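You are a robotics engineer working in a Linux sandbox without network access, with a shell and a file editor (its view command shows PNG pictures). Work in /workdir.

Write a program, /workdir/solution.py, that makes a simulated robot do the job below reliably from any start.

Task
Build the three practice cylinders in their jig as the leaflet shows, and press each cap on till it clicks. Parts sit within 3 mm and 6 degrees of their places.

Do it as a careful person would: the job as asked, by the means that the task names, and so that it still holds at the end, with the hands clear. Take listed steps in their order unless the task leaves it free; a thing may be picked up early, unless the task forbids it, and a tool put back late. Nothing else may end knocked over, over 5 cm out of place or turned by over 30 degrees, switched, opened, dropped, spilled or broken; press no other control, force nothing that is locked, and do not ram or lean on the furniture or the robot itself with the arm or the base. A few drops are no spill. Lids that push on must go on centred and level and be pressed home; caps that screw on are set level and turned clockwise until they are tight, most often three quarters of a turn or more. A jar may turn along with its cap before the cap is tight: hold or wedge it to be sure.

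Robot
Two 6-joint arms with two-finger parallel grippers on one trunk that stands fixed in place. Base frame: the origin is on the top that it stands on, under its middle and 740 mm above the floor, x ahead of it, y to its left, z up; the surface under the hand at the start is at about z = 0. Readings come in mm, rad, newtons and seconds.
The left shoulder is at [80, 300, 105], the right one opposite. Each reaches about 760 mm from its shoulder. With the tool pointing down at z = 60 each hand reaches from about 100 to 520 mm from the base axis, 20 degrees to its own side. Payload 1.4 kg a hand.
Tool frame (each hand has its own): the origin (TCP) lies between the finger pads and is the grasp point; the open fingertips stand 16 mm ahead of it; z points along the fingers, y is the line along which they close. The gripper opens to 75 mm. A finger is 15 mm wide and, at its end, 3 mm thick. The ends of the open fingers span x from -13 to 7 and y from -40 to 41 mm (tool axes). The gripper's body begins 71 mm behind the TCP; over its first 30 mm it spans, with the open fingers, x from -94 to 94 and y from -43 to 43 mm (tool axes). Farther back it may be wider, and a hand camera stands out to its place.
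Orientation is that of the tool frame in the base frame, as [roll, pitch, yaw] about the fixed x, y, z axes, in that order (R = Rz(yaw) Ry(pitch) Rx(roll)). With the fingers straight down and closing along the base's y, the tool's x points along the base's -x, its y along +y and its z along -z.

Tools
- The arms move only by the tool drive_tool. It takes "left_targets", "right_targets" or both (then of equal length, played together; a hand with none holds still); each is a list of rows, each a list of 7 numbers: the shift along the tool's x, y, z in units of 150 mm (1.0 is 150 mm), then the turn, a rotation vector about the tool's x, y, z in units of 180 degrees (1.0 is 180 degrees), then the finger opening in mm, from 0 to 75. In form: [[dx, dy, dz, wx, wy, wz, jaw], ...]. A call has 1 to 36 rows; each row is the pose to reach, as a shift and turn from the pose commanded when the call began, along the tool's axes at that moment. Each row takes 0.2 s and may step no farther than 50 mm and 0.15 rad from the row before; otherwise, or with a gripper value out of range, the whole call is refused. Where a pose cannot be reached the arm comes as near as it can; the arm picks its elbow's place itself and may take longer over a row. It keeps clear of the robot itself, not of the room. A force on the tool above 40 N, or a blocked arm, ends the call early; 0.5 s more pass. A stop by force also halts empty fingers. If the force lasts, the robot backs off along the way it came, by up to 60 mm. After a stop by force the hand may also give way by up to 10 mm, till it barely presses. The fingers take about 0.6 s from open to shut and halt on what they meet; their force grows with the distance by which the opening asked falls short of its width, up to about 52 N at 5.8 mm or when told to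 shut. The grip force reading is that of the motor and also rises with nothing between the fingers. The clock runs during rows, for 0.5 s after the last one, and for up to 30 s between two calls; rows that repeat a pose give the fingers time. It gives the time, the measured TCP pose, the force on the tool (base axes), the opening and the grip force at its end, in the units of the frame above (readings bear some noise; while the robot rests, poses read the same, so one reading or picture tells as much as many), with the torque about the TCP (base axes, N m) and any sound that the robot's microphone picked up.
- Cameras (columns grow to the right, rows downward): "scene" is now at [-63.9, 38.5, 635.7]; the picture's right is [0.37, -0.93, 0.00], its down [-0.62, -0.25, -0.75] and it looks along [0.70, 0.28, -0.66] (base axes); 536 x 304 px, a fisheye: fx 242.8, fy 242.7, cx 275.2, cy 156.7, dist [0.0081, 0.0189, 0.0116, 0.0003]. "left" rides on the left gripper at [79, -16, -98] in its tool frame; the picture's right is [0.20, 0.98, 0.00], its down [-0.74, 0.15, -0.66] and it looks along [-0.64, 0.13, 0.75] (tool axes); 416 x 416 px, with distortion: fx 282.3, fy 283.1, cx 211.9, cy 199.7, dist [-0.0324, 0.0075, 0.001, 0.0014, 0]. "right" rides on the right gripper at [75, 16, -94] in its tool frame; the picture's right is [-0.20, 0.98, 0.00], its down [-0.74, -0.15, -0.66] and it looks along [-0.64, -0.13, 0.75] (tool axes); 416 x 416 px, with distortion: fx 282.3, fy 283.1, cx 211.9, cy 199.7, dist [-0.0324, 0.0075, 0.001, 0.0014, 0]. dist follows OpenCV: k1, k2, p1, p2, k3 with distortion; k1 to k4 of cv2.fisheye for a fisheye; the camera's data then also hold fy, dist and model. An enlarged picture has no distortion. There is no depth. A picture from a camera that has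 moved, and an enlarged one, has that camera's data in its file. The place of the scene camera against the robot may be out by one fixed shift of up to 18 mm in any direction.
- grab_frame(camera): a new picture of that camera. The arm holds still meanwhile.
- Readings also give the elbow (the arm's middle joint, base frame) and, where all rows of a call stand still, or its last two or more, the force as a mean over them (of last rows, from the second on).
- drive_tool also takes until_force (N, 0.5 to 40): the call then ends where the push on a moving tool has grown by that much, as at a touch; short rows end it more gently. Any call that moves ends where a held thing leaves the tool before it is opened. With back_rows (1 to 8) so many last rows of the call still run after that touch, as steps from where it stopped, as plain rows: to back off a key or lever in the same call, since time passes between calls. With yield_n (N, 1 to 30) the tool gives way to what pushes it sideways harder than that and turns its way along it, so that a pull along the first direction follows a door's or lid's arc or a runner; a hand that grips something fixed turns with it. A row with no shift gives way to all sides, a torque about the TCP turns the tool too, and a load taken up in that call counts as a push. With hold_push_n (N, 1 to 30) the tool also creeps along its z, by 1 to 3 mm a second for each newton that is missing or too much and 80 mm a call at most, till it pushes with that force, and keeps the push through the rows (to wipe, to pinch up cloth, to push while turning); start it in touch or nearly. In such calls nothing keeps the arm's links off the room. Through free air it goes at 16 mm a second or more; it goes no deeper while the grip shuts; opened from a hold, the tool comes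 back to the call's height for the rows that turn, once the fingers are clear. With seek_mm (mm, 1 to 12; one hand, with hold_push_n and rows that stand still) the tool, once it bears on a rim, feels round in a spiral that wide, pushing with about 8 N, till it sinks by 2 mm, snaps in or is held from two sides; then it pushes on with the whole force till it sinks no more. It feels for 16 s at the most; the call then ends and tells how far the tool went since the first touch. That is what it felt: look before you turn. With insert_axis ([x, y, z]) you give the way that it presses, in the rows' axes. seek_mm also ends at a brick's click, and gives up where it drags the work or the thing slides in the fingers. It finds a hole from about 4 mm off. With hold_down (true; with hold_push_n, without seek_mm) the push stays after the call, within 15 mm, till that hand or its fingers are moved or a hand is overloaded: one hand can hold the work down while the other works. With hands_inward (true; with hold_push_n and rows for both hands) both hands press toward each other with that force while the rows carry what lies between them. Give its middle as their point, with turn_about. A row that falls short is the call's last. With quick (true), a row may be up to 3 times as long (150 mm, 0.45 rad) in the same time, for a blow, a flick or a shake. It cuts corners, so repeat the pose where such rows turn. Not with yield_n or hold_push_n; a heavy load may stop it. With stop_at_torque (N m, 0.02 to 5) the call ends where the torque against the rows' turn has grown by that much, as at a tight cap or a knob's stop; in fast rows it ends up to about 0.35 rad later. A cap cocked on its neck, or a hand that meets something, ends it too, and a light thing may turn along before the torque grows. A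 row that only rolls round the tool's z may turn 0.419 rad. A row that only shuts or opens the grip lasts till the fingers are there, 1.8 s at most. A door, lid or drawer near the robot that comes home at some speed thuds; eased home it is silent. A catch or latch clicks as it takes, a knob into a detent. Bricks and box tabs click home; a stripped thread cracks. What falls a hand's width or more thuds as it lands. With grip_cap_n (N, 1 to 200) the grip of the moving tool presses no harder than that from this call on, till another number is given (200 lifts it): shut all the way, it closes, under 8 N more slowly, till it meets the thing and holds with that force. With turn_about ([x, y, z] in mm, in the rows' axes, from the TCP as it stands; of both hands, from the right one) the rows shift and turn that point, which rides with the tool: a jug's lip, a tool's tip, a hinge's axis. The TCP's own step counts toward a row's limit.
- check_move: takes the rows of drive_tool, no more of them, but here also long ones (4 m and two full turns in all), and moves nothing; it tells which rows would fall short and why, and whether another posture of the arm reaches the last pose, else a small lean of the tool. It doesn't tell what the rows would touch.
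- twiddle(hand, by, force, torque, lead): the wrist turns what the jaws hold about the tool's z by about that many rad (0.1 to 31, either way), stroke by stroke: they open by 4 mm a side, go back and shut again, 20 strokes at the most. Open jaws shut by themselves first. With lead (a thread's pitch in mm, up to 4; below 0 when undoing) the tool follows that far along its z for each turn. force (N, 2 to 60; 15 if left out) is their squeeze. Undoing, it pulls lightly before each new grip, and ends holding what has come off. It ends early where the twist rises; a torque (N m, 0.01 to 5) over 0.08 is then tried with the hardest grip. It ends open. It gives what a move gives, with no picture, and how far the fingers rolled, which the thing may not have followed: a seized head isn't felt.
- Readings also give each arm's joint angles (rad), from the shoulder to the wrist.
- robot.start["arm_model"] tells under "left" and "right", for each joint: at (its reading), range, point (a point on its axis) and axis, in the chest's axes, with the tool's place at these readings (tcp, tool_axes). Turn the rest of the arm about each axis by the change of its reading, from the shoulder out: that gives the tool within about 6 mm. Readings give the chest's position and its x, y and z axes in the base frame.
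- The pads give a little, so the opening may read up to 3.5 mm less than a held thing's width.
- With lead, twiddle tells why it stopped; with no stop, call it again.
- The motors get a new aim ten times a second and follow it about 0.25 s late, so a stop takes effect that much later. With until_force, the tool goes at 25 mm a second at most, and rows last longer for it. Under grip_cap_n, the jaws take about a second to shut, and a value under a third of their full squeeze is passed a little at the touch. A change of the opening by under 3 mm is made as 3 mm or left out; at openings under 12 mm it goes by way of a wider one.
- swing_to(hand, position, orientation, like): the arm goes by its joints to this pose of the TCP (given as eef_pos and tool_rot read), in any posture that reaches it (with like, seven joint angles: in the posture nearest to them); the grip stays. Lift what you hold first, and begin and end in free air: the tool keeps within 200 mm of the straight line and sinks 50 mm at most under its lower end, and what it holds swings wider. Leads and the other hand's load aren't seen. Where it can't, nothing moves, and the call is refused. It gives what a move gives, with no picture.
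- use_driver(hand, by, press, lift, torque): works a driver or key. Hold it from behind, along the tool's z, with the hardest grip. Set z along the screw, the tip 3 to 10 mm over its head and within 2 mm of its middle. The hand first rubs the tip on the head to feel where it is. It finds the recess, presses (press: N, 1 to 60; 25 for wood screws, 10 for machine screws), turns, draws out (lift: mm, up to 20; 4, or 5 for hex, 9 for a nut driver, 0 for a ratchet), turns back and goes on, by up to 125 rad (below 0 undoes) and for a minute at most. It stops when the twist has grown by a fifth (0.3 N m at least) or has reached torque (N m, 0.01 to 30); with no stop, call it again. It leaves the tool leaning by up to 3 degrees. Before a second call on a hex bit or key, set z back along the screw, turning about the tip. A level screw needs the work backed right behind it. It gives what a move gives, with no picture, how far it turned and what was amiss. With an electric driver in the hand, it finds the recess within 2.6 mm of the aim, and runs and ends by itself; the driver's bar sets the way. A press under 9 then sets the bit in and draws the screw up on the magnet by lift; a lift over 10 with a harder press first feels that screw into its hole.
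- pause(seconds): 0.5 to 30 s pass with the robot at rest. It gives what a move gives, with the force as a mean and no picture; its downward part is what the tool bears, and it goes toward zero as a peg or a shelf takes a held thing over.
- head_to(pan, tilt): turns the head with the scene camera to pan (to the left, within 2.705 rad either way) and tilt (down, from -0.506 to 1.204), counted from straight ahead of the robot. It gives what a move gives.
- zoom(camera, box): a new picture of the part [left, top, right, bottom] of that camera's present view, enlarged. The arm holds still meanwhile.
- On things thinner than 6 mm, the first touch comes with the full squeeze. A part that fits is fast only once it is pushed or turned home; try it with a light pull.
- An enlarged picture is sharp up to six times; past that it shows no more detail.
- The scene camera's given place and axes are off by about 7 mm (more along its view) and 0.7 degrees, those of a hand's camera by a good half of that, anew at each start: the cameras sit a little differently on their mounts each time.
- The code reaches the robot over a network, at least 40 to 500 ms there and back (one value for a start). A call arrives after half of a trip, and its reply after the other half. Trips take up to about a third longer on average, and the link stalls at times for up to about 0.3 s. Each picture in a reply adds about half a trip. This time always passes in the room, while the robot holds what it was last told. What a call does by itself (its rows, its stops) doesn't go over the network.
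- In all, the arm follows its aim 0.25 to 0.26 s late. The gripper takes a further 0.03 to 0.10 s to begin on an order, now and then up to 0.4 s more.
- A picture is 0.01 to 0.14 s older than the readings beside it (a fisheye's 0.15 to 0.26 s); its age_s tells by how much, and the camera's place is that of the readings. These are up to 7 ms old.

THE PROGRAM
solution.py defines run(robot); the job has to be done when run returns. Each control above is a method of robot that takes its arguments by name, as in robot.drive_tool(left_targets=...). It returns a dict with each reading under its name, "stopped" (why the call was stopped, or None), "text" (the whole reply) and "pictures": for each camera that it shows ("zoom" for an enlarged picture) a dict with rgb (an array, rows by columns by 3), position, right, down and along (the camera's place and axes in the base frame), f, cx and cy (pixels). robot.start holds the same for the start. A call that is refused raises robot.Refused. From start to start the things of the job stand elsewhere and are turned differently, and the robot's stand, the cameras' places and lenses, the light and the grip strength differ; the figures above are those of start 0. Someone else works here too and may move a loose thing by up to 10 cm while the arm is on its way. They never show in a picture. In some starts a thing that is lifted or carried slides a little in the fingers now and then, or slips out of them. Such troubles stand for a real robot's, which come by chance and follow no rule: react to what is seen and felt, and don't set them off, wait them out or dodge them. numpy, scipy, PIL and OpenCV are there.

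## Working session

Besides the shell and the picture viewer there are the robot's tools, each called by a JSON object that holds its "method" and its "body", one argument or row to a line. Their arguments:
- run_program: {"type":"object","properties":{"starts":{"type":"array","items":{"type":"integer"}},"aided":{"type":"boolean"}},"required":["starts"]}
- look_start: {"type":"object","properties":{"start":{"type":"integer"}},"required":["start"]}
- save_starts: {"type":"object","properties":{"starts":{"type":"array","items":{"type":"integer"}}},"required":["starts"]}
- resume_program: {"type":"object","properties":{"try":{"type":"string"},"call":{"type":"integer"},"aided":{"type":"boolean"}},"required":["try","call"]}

Start 0 reads:
time_s: 0.0
left_eef_pos: [398.2, 297.2, 131.9]
left_tool_rot: [-3.137, 0.004, -3.136]
left_wrist_force: [-0.1, -0.7, 0.2]
left_wrist_torque: [-0.01, 0.01, -0.01]
left_grip_width: 75.0
left_finger_force: 0.1
left_joint angles: [0.003, 0.433, 0.0, 1.267, 1.438, 1.566, 0.009]
left_elbow: [190.9, 299.0, 344.8]
right_eef_pos: [397.7, -297.9, 131.0]
right_tool_rot: [3.138, 0.002, 3.136]
right_wrist_force: [-0.2, 0.1, -0.1]
right_wrist_torque: [0.0, 0.03, -0.04]
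right_grip_width: 75.0
right_finger_force: 0.1
right_joint angles: [0.003, 0.433, 0.0, 1.271, 1.436, 1.567, 0.009]
right_elbow: [191.0, -300.1, 345.0]
chest position: [0.2, -0.2, 105.1]
chest axes: [[1.0, 0.0, 0.0], [0.0, 1.0, 0.0], [0.0, 0.0, 1.0]]
head pan, tilt: [0.38, 0.724]
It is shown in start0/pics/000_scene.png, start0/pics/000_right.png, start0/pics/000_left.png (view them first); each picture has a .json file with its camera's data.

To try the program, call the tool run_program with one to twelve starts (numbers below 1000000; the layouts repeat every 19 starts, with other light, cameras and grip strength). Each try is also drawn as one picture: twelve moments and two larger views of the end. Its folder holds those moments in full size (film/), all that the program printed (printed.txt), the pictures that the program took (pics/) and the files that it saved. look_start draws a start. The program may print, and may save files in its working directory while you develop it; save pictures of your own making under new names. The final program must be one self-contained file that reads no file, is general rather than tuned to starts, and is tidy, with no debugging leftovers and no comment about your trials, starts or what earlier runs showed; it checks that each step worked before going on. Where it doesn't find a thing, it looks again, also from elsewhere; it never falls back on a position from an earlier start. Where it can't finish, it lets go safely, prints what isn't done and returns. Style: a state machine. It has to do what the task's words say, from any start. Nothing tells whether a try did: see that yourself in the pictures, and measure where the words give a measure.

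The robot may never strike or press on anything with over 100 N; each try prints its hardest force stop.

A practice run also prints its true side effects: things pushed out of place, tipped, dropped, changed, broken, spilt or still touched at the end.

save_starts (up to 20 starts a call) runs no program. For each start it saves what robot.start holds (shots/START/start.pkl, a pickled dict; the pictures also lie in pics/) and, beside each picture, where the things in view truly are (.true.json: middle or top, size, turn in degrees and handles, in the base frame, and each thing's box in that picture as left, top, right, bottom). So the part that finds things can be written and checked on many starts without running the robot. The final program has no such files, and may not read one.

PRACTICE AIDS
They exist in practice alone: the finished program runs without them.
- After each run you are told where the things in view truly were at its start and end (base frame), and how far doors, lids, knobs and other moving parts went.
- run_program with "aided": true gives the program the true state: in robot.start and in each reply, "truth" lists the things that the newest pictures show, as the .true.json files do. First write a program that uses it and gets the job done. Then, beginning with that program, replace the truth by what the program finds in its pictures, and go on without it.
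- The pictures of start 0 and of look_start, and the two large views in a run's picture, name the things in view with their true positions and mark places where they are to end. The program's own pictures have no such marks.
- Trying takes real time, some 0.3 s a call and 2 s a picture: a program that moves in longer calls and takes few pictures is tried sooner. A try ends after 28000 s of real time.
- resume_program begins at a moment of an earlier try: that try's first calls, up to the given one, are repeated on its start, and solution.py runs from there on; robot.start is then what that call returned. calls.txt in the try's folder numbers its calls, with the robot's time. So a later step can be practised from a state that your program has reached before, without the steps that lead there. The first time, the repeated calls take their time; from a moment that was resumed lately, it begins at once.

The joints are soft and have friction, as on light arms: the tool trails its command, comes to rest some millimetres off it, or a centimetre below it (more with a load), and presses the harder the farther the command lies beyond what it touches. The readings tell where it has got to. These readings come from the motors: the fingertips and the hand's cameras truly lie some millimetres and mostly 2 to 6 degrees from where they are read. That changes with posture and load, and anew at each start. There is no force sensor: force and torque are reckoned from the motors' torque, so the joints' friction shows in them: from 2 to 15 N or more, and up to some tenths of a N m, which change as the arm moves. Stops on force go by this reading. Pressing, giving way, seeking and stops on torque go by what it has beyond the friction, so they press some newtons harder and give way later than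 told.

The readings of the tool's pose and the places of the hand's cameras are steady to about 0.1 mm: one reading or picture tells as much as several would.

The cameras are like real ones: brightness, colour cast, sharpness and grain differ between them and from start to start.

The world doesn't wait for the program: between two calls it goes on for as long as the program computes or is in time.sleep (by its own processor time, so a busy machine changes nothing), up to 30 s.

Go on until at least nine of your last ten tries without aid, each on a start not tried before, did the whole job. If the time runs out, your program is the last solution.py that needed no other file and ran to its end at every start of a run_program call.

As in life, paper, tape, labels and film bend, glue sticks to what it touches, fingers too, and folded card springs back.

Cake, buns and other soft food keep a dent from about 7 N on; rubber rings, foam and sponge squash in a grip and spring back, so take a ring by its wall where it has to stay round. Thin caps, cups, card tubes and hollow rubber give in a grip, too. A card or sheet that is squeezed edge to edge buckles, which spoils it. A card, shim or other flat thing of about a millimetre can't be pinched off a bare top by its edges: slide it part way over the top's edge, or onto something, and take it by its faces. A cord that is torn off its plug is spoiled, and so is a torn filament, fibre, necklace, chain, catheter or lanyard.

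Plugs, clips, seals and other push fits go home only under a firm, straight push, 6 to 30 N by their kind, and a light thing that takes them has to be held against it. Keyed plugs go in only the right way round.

```bash
cd /workdir; ls -laR . | head -50; cat start0/pics/*.json; nproc; free -g; python3 -c "import cv2, scipy, numpy; print(cv2.__version__, scipy.__version__, numpy.__version__)"
```

```text
.:
total 16
drwxr-xr-x  4 agent agent 4096 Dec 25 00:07 .
drwxr-xr-x 22 root  root  4096 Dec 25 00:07 ..
drwxr-xr-x  2 agent agent 4096 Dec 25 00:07 pics
drwxr-xr-x  3 agent agent 4096 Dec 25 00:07 start0

./pics:
total 8
drwxr-xr-x 2 agent agent 4096 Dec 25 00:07 .
drwxr-xr-x 4 agent agent 4096 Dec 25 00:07 ..

./start0:
total 12
drwxr-xr-x 3 agent agent 4096 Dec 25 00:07 .
drwxr-xr-x 4 agent agent 4096 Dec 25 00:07 ..
drwxr-xr-x 2 agent agent 4096 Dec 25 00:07 pics

./start0/pics:
total 676
drwxr-xr-x 2 agent agent   4096 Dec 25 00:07 .
drwxr-xr-x 3 agent agent   4096 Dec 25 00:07 ..
-rw-r--r-- 1 agent agent    272 Jan  1  1970 000_left.json
-rw-r--r-- 1 agent agent 206614 Jan  1  1970 000_left.png
-rw-r--r-- 1 agent agent    273 Jan  1  1970 000_right.json
-rw-r--r-- 1 agent agent 240328 Jan  1  1970 000_right.png
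-rw-r--r-- 1 agent agent    267 Jan  1  1970 000_scene.json
-rw-r--r-- 1 agent agent 218008 Jan  1  1970 000_scene.png
{"position": [319.4, 282.1, 229.2], "right": [-0.2055, 0.9786, -0.0059], "down": [0.7362, 0.1585, 0.6579], "along": [0.6448, 0.1309, -0.753], "f": 282.3, "cx": 211.9, "cy": 199.7, "fy": 283.1, "dist": [-0.0324, 0.0075, 0.001, 0.0014, 0], "model": "radial", "age_s": 0.027}{"position": [322.3, -282.2, 224.0], "right": [0.2112, 0.9775, 0.0037], "down": [0.7364, -0.1616, 0.6569], "along": [0.6427, -0.136, -0.7539], "f": 282.3, "cx": 211.9, "cy": 199.7, "fy": 283.1, "dist": [-0.0324, 0.0075, 0.001, 0.0014, 0], "model": "radial", "age_s": 0.037}{"position": [-63.9, 38.5, 635.7], "right": [0.3714, -0.9285, 0.0], "down": [-0.6156, -0.2462, -0.7486], "along": [0.6951, 0.2781, -0.663], "f": 242.8, "cx": 275.2, "cy": 156.7, "fy": 242.7, "dist": [0.0081, 0.0189, 0.0116, 0.0003], "model": "fisheye", "age_s": 0.17}2
               total        used        free      shared  buff/cache   available
Mem:               3           0           3           0           0           3
Swap:              0           0           0
4.12.0 1.16.1 2.3.5
```

View /workdir/start0/pics/000_scene.png

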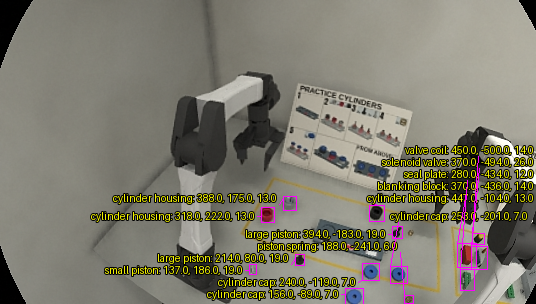

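View /workdir/start0/pics/000_right.png

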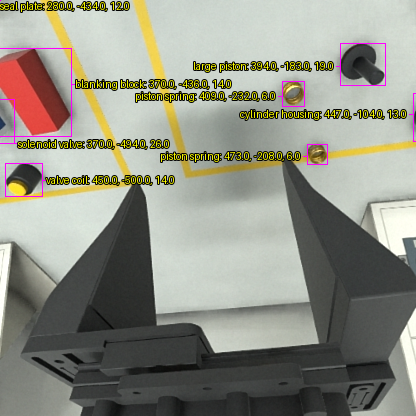

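View /workdir/start0/pics/000_left.png

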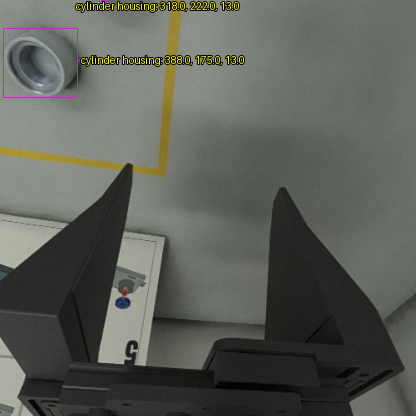

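{"method": "save_starts", "body": {
  "starts": [0,1,2,3,4,5,6,7,8,9,10,11,12,13,14,15,16,17,18]
}}

```text
shots/0: start.pkl, pics/000_scene.true.json, pics/000_right.true.json, pics/000_left.true.json
shots/1: start.pkl, pics/000_scene.true.json, pics/000_right.true.json, pics/000_left.true.json
shots/2: start.pkl, pics/000_scene.true.json, pics/000_right.true.json, pics/000_left.true.json
shots/3: start.pkl, pics/000_scene.true.json, pics/000_right.true.json, pics/000_left.true.json
shots/4: start.pkl, pics/000_scene.true.json, pics/000_right.true.json, pics/000_left.true.json
shots/5: start.pkl, pics/000_scene.true.json, pics/000_right.true.json, pics/000_left.true.json
shots/6: start.pkl, pics/000_scene.true.json, pics/000_right.true.json, pics/000_left.true.json
shots/7: start.pkl, pics/000_scene.true.json, pics/000_right.true.json, pics/000_left.true.json
shots/8: start.pkl, pics/000_scene.true.json, pics/000_right.true.json, pics/000_left.true.json
shots/9: start.pkl, pics/000_scene.true.json, pics/000_right.true.json, pics/000_left.true.json
shots/10: start.pkl, pics/000_scene.true.json, pics/000_right.true.json, pics/000_left.true.json
shots/11: start.pkl, pics/000_scene.true.json, pics/000_right.true.json, pics/000_left.true.json
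shots/12: start.pkl, pics/000_scene.true.json, pics/000_right.true.json, pics/000_left.true.json
shots/13: start.pkl, pics/000_scene.true.json, pics/000_right.true.json, pics/000_left.true.json
shots/14: start.pkl, pics/000_scene.true.json, pics/000_right.true.json, pics/000_left.true.json
shots/15: start.pkl, pics/000_scene.true.json, pics/000_right.true.json, pics/000_left.true.json
shots/16: start.pkl, pics/000_scene.true.json, pics/000_right.true.json, pics/000_left.true.json
shots/17: start.pkl, pics/000_scene.true.json, pics/000_right.true.json, pics/000_left.true.json
shots/18: start.pkl, pics/000_scene.true.json, pics/000_right.true.json, pics/000_left.true.json
```

{"method": "look_start", "body": {
  "start": 1
}}

```text
time_s: 0.0
left_eef_pos: [398.8, 297.2, 129.3]
left_tool_rot: [-3.136, 0.005, -3.137]
left_wrist_force: [0.6, 0.9, -0.4]
left_wrist_torque: [-0.01, 0.01, 0.01]
left_grip_width: 75.0
left_finger_force: 0.1
left_joint angles: [0.005, 0.433, 0.0, 1.279, 1.426, 1.566, 0.009]
left_elbow: [191.0, 299.1, 344.8]
right_eef_pos: [399.2, -298.1, 130.9]
right_tool_rot: [3.138, 0.007, 3.137]
right_wrist_force: [-0.5, -0.2, 0.0]
right_wrist_torque: [0.03, 0.04, 0.02]
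right_grip_width: 75.0
right_finger_force: 0.1
right_joint angles: [0.003, 0.433, 0.0, 1.271, 1.431, 1.567, 0.009]
right_elbow: [191.1, -300.0, 344.9]
chest position: [-0.1, -0.1, 105.0]
chest axes: [[1.0, 0.0, 0.0], [0.0, 1.0, 0.0], [0.0, 0.0, 1.0]]
head pan, tilt: [0.04, 0.794]
pictures: runs/002_start1/pics/000_scene.png, runs/002_start1/pics/000_right.png, runs/002_start1/pics/000_left.png
```

```bash
cd /workdir; cat shots/0/pics/000_scene.true.json; echo; python3 -c "
import pickle
d=pickle.load(open('shots/0/start.pkl','rb'))
for k,v in d.items():
    if k=='pictures':
        for c,p in v.items(): print(c,{a:(b if a!='rgb' else b.shape) for a,b in p.items()})
    else: print(k,':',v)
"; ls -R shots/0
```

```text
{"time_s": 0.0, "things": [{"name": "cylinder housing", "centre": [447.0, -104.0, 13.0], "size": [40.0, 40.0, 26.0], "yaw": -80.0, "tilt": 0, "foot_top_z": [0.0, 26.0], "box": [369, 205, 384, 221]}, {"name": "small piston", "centre": [137.0, 186.0, 19.0], "size": [20.0, 20.0, 38.0], "yaw": 127.0, "tilt": 0, "foot_top_z": [0.0, 38.0], "box": [249, 264, 256, 274]}, {"name": "piston spring", "centre": [188.0, -241.0, 6.0], "size": [16.0, 16.0, 12.0], "yaw": 161.0, "tilt": 0, "foot_top_z": [0.0, 12.0], "box": [404, 295, 413, 303]}, {"name": "cylinder housing", "centre": [318.0, 222.0, 13.0], "size": [40.0, 40.0, 26.0], "yaw": -179.0, "tilt": 0, "foot_top_z": [0.0, 26.0], "box": [261, 207, 274, 222]}, {"name": "large piston", "centre": [394.0, -183.0, 19.0], "size": [25.0, 25.0, 38.0], "yaw": 141.0, "tilt": 0, "foot_top_z": [0.0, 38.0], "box": [392, 226, 402, 238]}, {"name": "piston spring", "centre": [409.0, -232.0, 6.0], "size": [16.0, 16.0, 12.0], "yaw": 2.0, "tilt": 0, "foot_top_z": [0.0, 12.0]}, {"name": "cylinder housing", "centre": [388.0, 175.0, 13.0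], "size": [40.0, 40.0, 26.0], "yaw": 95.0, "tilt": 0, "foot_top_z": [0.0, 26.0], "box": [283, 196, 296, 210]}, {"name": "large piston", "centre": [214.0, 80.0, 19.0], "size": [25.0, 25.0, 38.0], "yaw": 48.0, "tilt": 0, "foot_top_z": [0.0, 38.0], "box": [295, 254, 304, 265]}, {"name": "piston spring", "centre": [473.0, -208.0, 6.0], "size": [16.0, 16.0, 12.0], "yaw": -165.0, "tilt": 0, "foot_top_z": [0.0, 12.0]}, {"name": "cylinder cap", "centre": [253.0, -201.0, 7.0], "size": [40.0, 40.0, 13.0], "yaw": -119.0, "tilt": 0, "foot_top_z": [0.0, 14.0], "box": [390, 266, 407, 283]}, {"name": "cylinder cap", "centre": [156.0, -89.0, 7.0], "size": [40.0, 40.0, 13.0], "yaw": 166.0, "tilt": 0, "foot_top_z": [0.0, 14.0], "box": [345, 288, 363, 306]}, {"name": "cylinder cap", "centre": [240.0, -119.0, 7.0], "size": [40.0, 40.0, 13.0], "yaw": -33.0, "tilt": 0, "foot_top_z": [0.0, 14.0], "box": [362, 263, 379, 280]}, {"name": "blanking block", "centre": [370.0, -436.0, 14.0], "size": [24.0, 56.0, 28.0], "yaw": -90.0, "tilt": 0, "foot_top_z": [0.0, 28.0], "box": [457, 243, 476, 267]}, {"name": "seal plate", "centre": [280.0, -434.0, 12.0], "size": [24.0, 56.0, 4.0], "yaw": -90.0, "tilt": 0, "foot_top_z": [10.0, 14.0], "box": [460, 269, 474, 290]}, {"name": "solenoid valve", "centre": [370.0, -494.0, 26.0], "size": [24.0, 56.0, 51.0], "yaw": -90.0, "tilt": 0, "foot_top_z": [0.0, 51.0], "box": [471, 246, 487, 269]}, {"name": "valve coil", "centre": [450.0, -500.0, 14.0], "size": [25.0, 25.0, 27.0], "yaw": -90.0, "tilt": 0, "foot_top_z": [0.0, 27.0], "box": [472, 233, 484, 244]}]}
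stopped : None
text : time_s: 0.0
left_eef_pos: [398.2, 297.2, 131.9]
left_tool_rot: [-3.137, 0.004, -3.136]
left_wrist_force: [-0.1, -0.7, 0.2]
left_wrist_torque: [-0.01, 0.01, -0.01]
left_grip_width: 75.0
left_finger_force: 0.1
left_joint angles: [0.003, 0.433, 0.0, 1.267, 1.438, 1.566, 0.009]
left_elbow: [190.9, 299.0, 344.8]
right_eef_pos: [397.7, -297.9, 131.0]
right_tool_rot: [3.138, 0.002, 3.136]
right_wrist_force: [-0.2, 0.1, -0.1]
right_wrist_torque: [0.0, 0.03, -0.04]
right_grip_width: 75.0
right_finger_force: 0.1
right_joint angles: [0.003, 0.433, 0.0, 1.271, 1.436, 1.567, 0.009]
right_elbow: [191.0, -300.1, 345.0]
chest position: [0.2, -0.2, 105.1]
chest axes: [[1.0, 0.0, 0.0], [0.0, 1.0, 0.0], [0.0, 0.0, 1.0]]
head pan, tilt: [0.38, 0.724]
time_s : 0.0
left_eef_pos : [398.2, 297.2, 131.9]
left_tool_rot : [-3.137, 0.004, -3.136]
left_wrist_force : [-0.1, -0.7, 0.2]
left_wrist_torque : [-0.01, 0.01, -0.01]
left_grip_width : 75.0
left_finger_force : 0.1
left_joint angles : [0.003, 0.433, 0.0, 1.267, 1.438, 1.566, 0.009]
left_elbow : [190.9, 299.0, 344.8]
right_eef_pos : [397.7, -297.9, 131.0]
right_tool_rot : [3.138, 0.002, 3.136]
right_wrist_force : [-0.2, 0.1, -0.1]
right_wrist_torque : [0.0, 0.03, -0.04]
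right_grip_width : 75.0
right_finger_force : 0.1
right_joint angles : [0.003, 0.433, 0.0, 1.271, 1.436, 1.567, 0.009]
right_elbow : [191.0, -300.1, 345.0]
chest position : [0.2, -0.2, 105.1]
chest axes : [[1.0, 0.0, 0.0], [0.0, 1.0, 0.0], [0.0, 0.0, 1.0]]
head pan, tilt : [0.38, 0.724]
scene {'position': array([-63.9,  38.5, 635.7]), 'right': array([ 0.3714, -0.9285,  0.    ]), 'down': array([-0.6156, -0.2462, -0.7486]), 'along': array([ 0.6951,  0.2781, -0.663 ]), 'f': 242.8, 'cx': 275.2, 'cy': 156.7, 'fy': 242.7, 'dist': array([0.0081, 0.0189, 0.0116, 0.0003]), 'model': 'fisheye', 'age_s': 0.17, 'rgb': (304, 536, 3)}
right {'position': array([ 322.3, -282.2,  224. ]), 'right': array([0.2112, 0.9775, 0.0037]), 'down': array([ 0.7364, -0.1616,  0.6569]), 'along': array([ 0.6427, -0.136 , -0.7539]), 'f': 282.3, 'cx': 211.9, 'cy': 199.7, 'fy': 283.1, 'dist': array([-0.0324,  0.0075,  0.001 ,  0.0014,  0.    ]), 'model': 'radial', 'age_s': 0.037, 'rgb': (416, 416, 3)}
left {'position': array([319.4, 282.1, 229.2]), 'right': array([-0.2055,  0.9786, -0.0059]), 'down': array([0.7362, 0.1585, 0.6579]), 'along': array([ 0.6448,  0.1309, -0.753 ]), 'f': 282.3, 'cx': 211.9, 'cy': 199.7, 'fy': 283.1, 'dist': array([-0.0324,  0.0075,  0.001 ,  0.0014,  0.    ]), 'model': 'radial', 'age_s': 0.027, 'rgb': (416, 416, 3)}
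arm_model : {'left': {'at': [0.00419, 0.43319, 0.0, 1.26763, 1.43798, 1.56556, 0.00925], 'range': [[-2.58309, 3.01942], [-1.53589, 2.05949], [0.0, 0.0], [0.03491, 3.05433], [-1.53589, 1.53589], [0.03491, 3.10669], [-2.05949, 2.05949]], 'point': [[60.0, 300.0, -40.9], [80.0, 299.9, 0.0], [80.0, 299.9, 0.0], [190.8, 299.4, 239.6], [441.5, 298.4, 267.4], [481.2, 298.3, 193.5], [441.8, 298.2, 158.1]], 'axis': [[0.0, 0.0, -1.0], [0.0041, 1.0, 0.0], [0.0, 0.0, 0.0], [0.0041, 1.0, 0.0], [0.0041, 1.0, 0.0], [1.0, -0.0041, 0.0028], [-0.0028, 0.0052, 1.0]], 'slides': [False, False, False, False, False, False, False], 'tcp': [398.2, 297.3, 26.9], 'tool_axes': [[-1.0, -0.0051, -0.0027], [-0.0051, 1.0, -0.0052], [0.0028, -0.0052, -1.0]]}, 'right': {'at': [0.00332, 0.43302, 0.0, 1.27147, 1.43623, 1.56713, 0.00925], 'range': [[-2.58309, 3.01942], [-1.53589, 2.05949], [0.0, 0.0], [0.03491, 3.05433], [-1.53589, 1.53589], [0.03491, 3.10669], [-2.05949, 2.05949]], 'point': [[60.0, -300.0, -40.9], [80.0, -299.9, 0.0], [80.0, -299.9, 0.0], [190.8, -299.5, 239.7], [441.6, -298.7, 266.5], [481.2, -298.6, 192.5], [441.7, -298.6, 157.2]], 'axis': [[0.0, 0.0, 1.0], [-0.0033, 1.0, 0.0], [0.0, 0.0, 0.0], [-0.0033, 1.0, 0.0], [-0.0033, 1.0, 0.0], [-1.0, -0.0033, -0.0009], [0.0009, 0.0037, -1.0]], 'slides': [False, False, False, False, False, False, False], 'tcp': [397.8, -297.9, 26.1], 'tool_axes': [[-1.0, 0.006, -0.0009], [0.006, 1.0, 0.0037], [0.0009, 0.0037, -1.0]]}}
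shots/0:
pics
start.pkl

shots/0/pics:
000_left.json
000_left.png
000_left.true.json
000_right.json
000_right.png
000_right.true.json
000_scene.json
000_scene.png
000_scene.true.json
```

View /workdir/runs/002_start1/pics/000_scene.png

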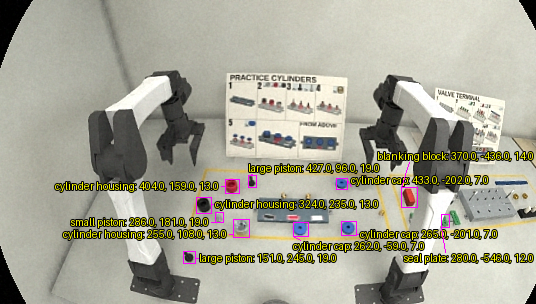

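```bash
cd /workdir; cat > solution.py <<'E'
import numpy as np
def run(robot):
    r=robot.head_to(pan=0.0,tilt=0.75)
    print(r['text'])
    r=robot.grab_frame(camera='scene')
    print(r['text'])
    r=robot.zoom(camera='scene',box=[205,60,355,180])
    print(r['text'], {k:v for k,v in r['pictures']['zoom'].items() if k!='rgb'}, r['pictures']['zoom']['rgb'].shape)
    for b in ([210,80,280,130],[270,80,340,130],[210,120,280,170],[270,120,340,170],[230,200,330,260]):
        r=robot.zoom(camera='scene',box=b)
        print(r['text'], {k:v for k,v in r['pictures']['zoom'].items() if k!='rgb'}, r['pictures']['zoom']['rgb'].shape)
    r=robot.head_to(pan=0.0,tilt=1.1)
    r=robot.grab_frame(camera='scene')
    r=robot.zoom(camera='scene',box=[160,60,390,240])
    print(r['text'], {k:v for k,v in r['pictures']['zoom'].items() if k!='rgb'}, r['pictures']['zoom']['rgb'].shape)
    print(r.keys())
E
```

```text
(no output)
```

{"method": "run_program", "body": {
  "starts": [1],
  "aided": true
}}

```text
start 1: the program ran to its end; ended at 5 s after 11 calls; force stops 0; side effects: none; picture: runs/003_start1/film.png
truly, at the start (base frame, mm): cylinder housing middle [324.0, 235.0, 13.0], turned 109.0 degrees; small piston middle [286.0, 181.0, 19.0], turned 173.0 degrees; cylinder housing middle [404.0, 159.0, 13.0], turned -86.0 degrees; large piston middle [427.0, 96.0, 19.0], turned 112.0 degrees; cylinder housing middle [255.0, 108.0, 13.0], turned 20.0 degrees; large piston middle [151.0, 245.0, 19.0], turned -79.0 degrees; piston spring middle [316.0, -321.0, 6.0], turned 153.0 degrees; cylinder cap middle [265.0, -201.0, 7.0], turned 88.0 degrees; cylinder cap middle [262.0, -59.0, 7.0], turned -50.0 degrees; cylinder cap middle [433.0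, -202.0, 7.0], turned -129.0 degrees; blanking block middle [370.0, -436.0, 14.0], turned -90.0 degrees; seal plate middle [280.0, -434.0, 12.0], turned -90.0 degrees; solenoid valve middle [370.0, -494.0, 26.0], turned -90.0 degrees; valve coil middle [450.0, -500.0, 14.0], turned -90.0 degrees; valve coil middle [450.0, -560.0, 14.0], turned -90.0 degrees; seal plate middle [280.0, -546.0, 12.0], turned -90.0 degrees
truly, at the end (base frame, mm): cylinder housing middle [324.0, 235.0, 13.0], turned 109.0 degrees; small piston middle [286.0, 181.0, 19.0], turned 173.0 degrees; piston spring middle [381.0, -11.0, 6.0], turned -50.0 degrees; cylinder housing middle [404.0, 159.0, 13.0], turned -86.0 degrees; large piston middle [427.0, 96.0, 19.0], turned 112.0 degrees; piston spring middle [378.0, -87.0, 6.0], turned -144.0 degrees; cylinder housing middle [255.0, 108.0, 13.0], turned 20.0 degrees; large piston middle [151.0, 245.0, 19.0], turned -79.0 degrees; piston spring middle [316.0, -321.0, 6.0], turned 153.0 degrees; cylinder cap middle [265.0, -201.0, 7.0], turned 88.0 degrees; cylinder cap middle [262.0, -59.0, 7.0], turned -50.0 degrees; cylinder cap middle [433.0, -202.0, 7.0], turned -129.0 degrees; blanking block middle [370.0, -436.0, 14.0], turned -90.0 degrees; seal plate middle [280.0, -434.0, 12.0], turned -90.0 degrees; solenoid valve middle [370.0, -494.0, 26.0], turned -90.0 degrees; valve coil middle [450.0, -500.0, 14.0], turned -90.0 degrees
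.1
right_joint angles: [0.003, 0.433, 0.0, 1.271, 1.429, 1.567, 0.009]
right_elbow: [191.1, -300.0, 344.9]
chest position: [-0.1, -0.1, 105.0]
chest axes: [[1.0, 0.0, 0.0], [0.0, 1.0, 0.0], [0.0, 0.0, 1.0]]
head pan, tilt: [0.0, 0.749]
taken
3.28 times; it has an f, cx and cy of its own {'position': array([-57.9,  -0. , 633.2]), 'right': array([ 1.e-04, -1.e+00,  0.e+00]), 'down': array([-6.809e-01, -1.000e-04, -7.324e-01]), 'along': array([ 7.324e-01,  1.000e-04, -6.809e-01]), 'f': 796.5, 'cx': 249.5, 'cy': 401.8, 'age_s': 0.181} (536, 536, 3)
7.24 times; it has an f, cx and cy of its own {'position': array([-57.9,  -0. , 633.2]), 'right': array([ 1.e-04, -1.e+00,  0.e+00]), 'down': array([-6.809e-01, -1.000e-04, -7.324e-01]), 'along': array([ 7.324e-01,  1.000e-04, -6.809e-01]), 'f': 1758.4, 'cx': 499.9, 'cy': 658.8, 'age_s': 0.197} (536, 536, 3)
7.25 times; it has an f, cx and cy of its own {'position': array([-57.9,  -0. , 633.2]), 'right': array([ 1.e-04, -1.e+00,  0.e+00]), 'down': array([-6.809e-01, -1.000e-04, -7.324e-01]), 'along': array([ 7.324e-01,  1.000e-04, -6.809e-01]), 'f': 1761.3, 'cx': 38.5, 'cy': 659.5, 'age_s': 0.17} (536, 536, 3)
7.43 times; it has an f, cx and cy of its own {'position': array([-57.9,  -0. , 633.2]), 'right': array([ 1.e-04, -1.e+00,  0.e+00]), 'down': array([-6.809e-01, -1.000e-04, -7.324e-01]), 'along': array([ 7.324e-01,  1.000e-04, -6.809e-01]), 'f': 1803.7, 'cx': 499.9, 'cy': 358.0, 'age_s': 0.177} (536, 536, 3)
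7.44 times; it has an f, cx and cy of its own {'position': array([-57.9,  -0. , 633.2]), 'right': array([ 1.e-04, -1.e+00,  0.e+00]), 'down': array([-6.809e-01, -1.000e-04, -7.324e-01]), 'along': array([ 7.324e-01,  1.000e-04, -6.809e-01]), 'f': 1806.8, 'cx': 38.6, 'cy': 357.8, 'age_s': 0.183} (536, 536, 3)
4.97 times; it has an f, cx and cy of its own {'position': array([-57.9,  -0. , 633.2]), 'right': array([ 1.e-04, -1.e+00,  0.e+00]), 'down': array([-6.809e-01, -1.000e-04, -7.324e-01]), 'along': array([ 7.324e-01,  1.000e-04, -6.809e-01]), 'f': 1206.6, 'cx': 241.3, 'cy': -118.5, 'age_s': 0.199} (536, 536, 3)
2.04 times; it has an f, cx and cy of its own {'position': array([-85.1,  -0. , 601.8]), 'right': array([ 1.e-04, -1.e+00,  0.e+00]), 'down': array([-8.913e-01, -1.000e-04, -4.534e-01]), 'along': array([ 0.4534,  0.    , -0.8913]), 'f': 495.9, 'cx': 268.5, 'cy': 284.9, 'age_s': 0.182} (536, 536, 3)
dict_keys(['stopped', 'text', '2.04 times; it has an f, cx and cy of its own', 'truth', 'pictures'])
```

```bash
cd /workdir; ls -R runs/003_start1; cat runs/003_start1/calls.txt; head -60 runs/003_start1/printed.txt
```

```text
runs/003_start1:
calls.txt
film
film.png
pics
printed.txt
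solution.py

runs/003_start1/film:
00_0s.png
01_0s.png
02_1s.png
03_1s.png
04_1s.png
05_1s.png
06_4s.png
07_4s.png
08_4s.png
09_4s.png
10_5s.png
11_5s.png

runs/003_start1/pics:
000_left.json
000_left.png
000_right.json
000_right.png
000_scene.json
000_scene.png
002_scene.json
002_scene.png
003_zoom.json
003_zoom.png
004_zoom.json
004_zoom.png
005_zoom.json
005_zoom.png
006_zoom.json
006_zoom.png
007_zoom.json
007_zoom.png
008_zoom.json
008_zoom.png
010_scene.json
010_scene.png
011_zoom.json
011_zoom.png
1 1.1 s head_to
2 1.3 s grab_frame
3 1.6 s zoom
4 1.8 s zoom
5 2.0 s zoom
6 2.3 s zoom
7 2.5 s zoom
8 2.8 s zoom
9 4.3 s head_to
10 4.5 s grab_frame
11 4.7 s zoom
time_s: 1.1
left_eef_pos: [398.8, 297.0, 129.3]
left_tool_rot: [-3.136, 0.005, -3.138]
left_wrist_force: [0.9, -0.1, -0.1]
left_wrist_torque: [0.02, 0.01, -0.04]
left_grip_width: 75.0
left_finger_force: 0.0
left_joint angles: [0.005, 0.433, 0.0, 1.279, 1.424, 1.566, 0.009]
left_elbow: [191.0, 299.1, 344.8]
right_eef_pos: [399.3, -298.1, 130.9]
right_tool_rot: [3.138, 0.007, 3.137]
right_wrist_force: [0.0, -0.6, -0.2]
right_wrist_torque: [-0.01, 0.0, 0.01]
right_grip_width: 75.0
right_finger_force: 0.1
right_joint angles: [0.003, 0.433, 0.0, 1.271, 1.429, 1.567, 0.009]
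right_elbow: [191.1, -300.0, 344.9]
chest position: [-0.1, -0.1, 105.0]
chest axes: [[1.0, 0.0, 0.0], [0.0, 1.0, 0.0], [0.0, 0.0, 1.0]]
head pan, tilt: [0.0, 0.749]
taken
3.28 times; it has an f, cx and cy of its own {'position': array([-57.9,  -0. , 633.2]), 'right': array([ 1.e-04, -1.e+00,  0.e+00]), 'down': array([-6.809e-01, -1.000e-04, -7.324e-01]), 'along': array([ 7.324e-01,  1.000e-04, -6.809e-01]), 'f': 796.5, 'cx': 249.5, 'cy': 401.8, 'age_s': 0.181} (536, 536, 3)
7.24 times; it has an f, cx and cy of its own {'position': array([-57.9,  -0. , 633.2]), 'right': array([ 1.e-04, -1.e+00,  0.e+00]), 'down': array([-6.809e-01, -1.000e-04, -7.324e-01]), 'along': array([ 7.324e-01,  1.000e-04, -6.809e-01]), 'f': 1758.4, 'cx': 499.9, 'cy': 658.8, 'age_s': 0.197} (536, 536, 3)
7.25 times; it has an f, cx and cy of its own {'position': array([-57.9,  -0. , 633.2]), 'right': array([ 1.e-04, -1.e+00,  0.e+00]), 'down': array([-6.809e-01, -1.000e-04, -7.324e-01]), 'along': array([ 7.324e-01,  1.000e-04, -6.809e-01]), 'f': 1761.3, 'cx': 38.5, 'cy': 659.5, 'age_s': 0.17} (536, 536, 3)
7.43 times; it has an f, cx and cy of its own {'position': array([-57.9,  -0. , 633.2]), 'right': array([ 1.e-04, -1.e+00,  0.e+00]), 'down': array([-6.809e-01, -1.000e-04, -7.324e-01]), 'along': array([ 7.324e-01,  1.000e-04, -6.809e-01]), 'f': 1803.7, 'cx': 499.9, 'cy': 358.0, 'age_s': 0.177} (536, 536, 3)
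7.44 times; it has an f, cx and cy of its own {'position': array([-57.9,  -0. , 633.2]), 'right': array([ 1.e-04, -1.e+00,  0.e+00]), 'down': array([-6.809e-01, -1.000e-04, -7.324e-01]), 'along': array([ 7.324e-01,  1.000e-04, -6.809e-01]), 'f': 1806.8, 'cx': 38.6, 'cy': 357.8, 'age_s': 0.183} (536, 536, 3)
4.97 times; it has an f, cx and cy of its own {'position': array([-57.9,  -0. , 633.2]), 'right': array([ 1.e-04, -1.e+00,  0.e+00]), 'down': array([-6.809e-01, -1.000e-04, -7.324e-01]), 'along': array([ 7.324e-01,  1.000e-04, -6.809e-01]), 'f': 1206.6, 'cx': 241.3, 'cy': -118.5, 'age_s': 0.199} (536, 536, 3)
2.04 times; it has an f, cx and cy of its own {'position': array([-85.1,  -0. , 601.8]), 'right': array([ 1.e-04, -1.e+00,  0.e+00]), 'down': array([-8.913e-01, -1.000e-04, -4.534e-01]), 'along': array([ 0.4534,  0.    , -0.8913]), 'f': 495.9, 'cx': 268.5, 'cy': 284.9, 'age_s': 0.182} (536, 536, 3)
dict_keys(['stopped', 'text', '2.04 times; it has an f, cx and cy of its own', 'truth', 'pictures'])
```

View /workdir/runs/003_start1/film.png

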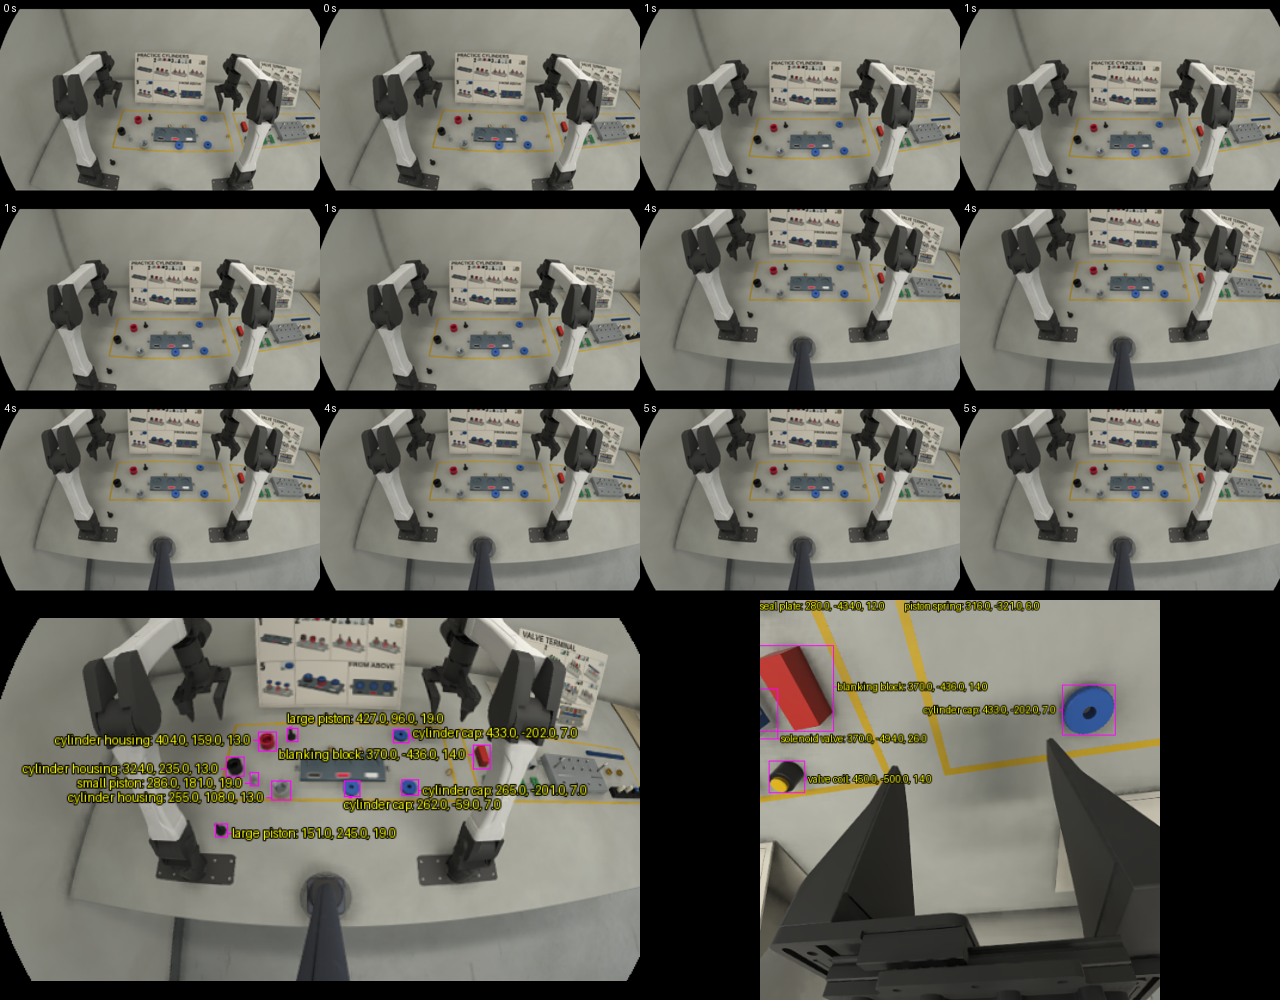

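View /workdir/runs/003_start1/pics/003_zoom.png

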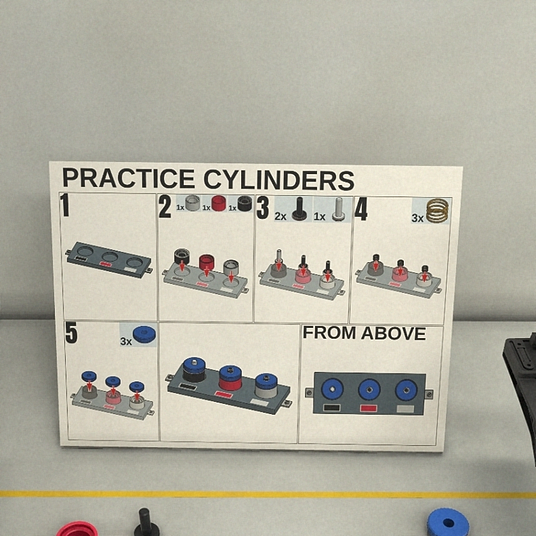

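```bash
cd /workdir; python3 -c "
from PIL import Image
ims=[Image.open(f'runs/003_start1/pics/00{i}_zoom.png') for i in (4,5,6,7)]
o=Image.new('RGB',(1072,1072))
for i,m in enumerate(ims): o.paste(m,((i%2)*536,(i//2)*536))
o.save('pics/leaf.png')"
```

```text
(no output)
```

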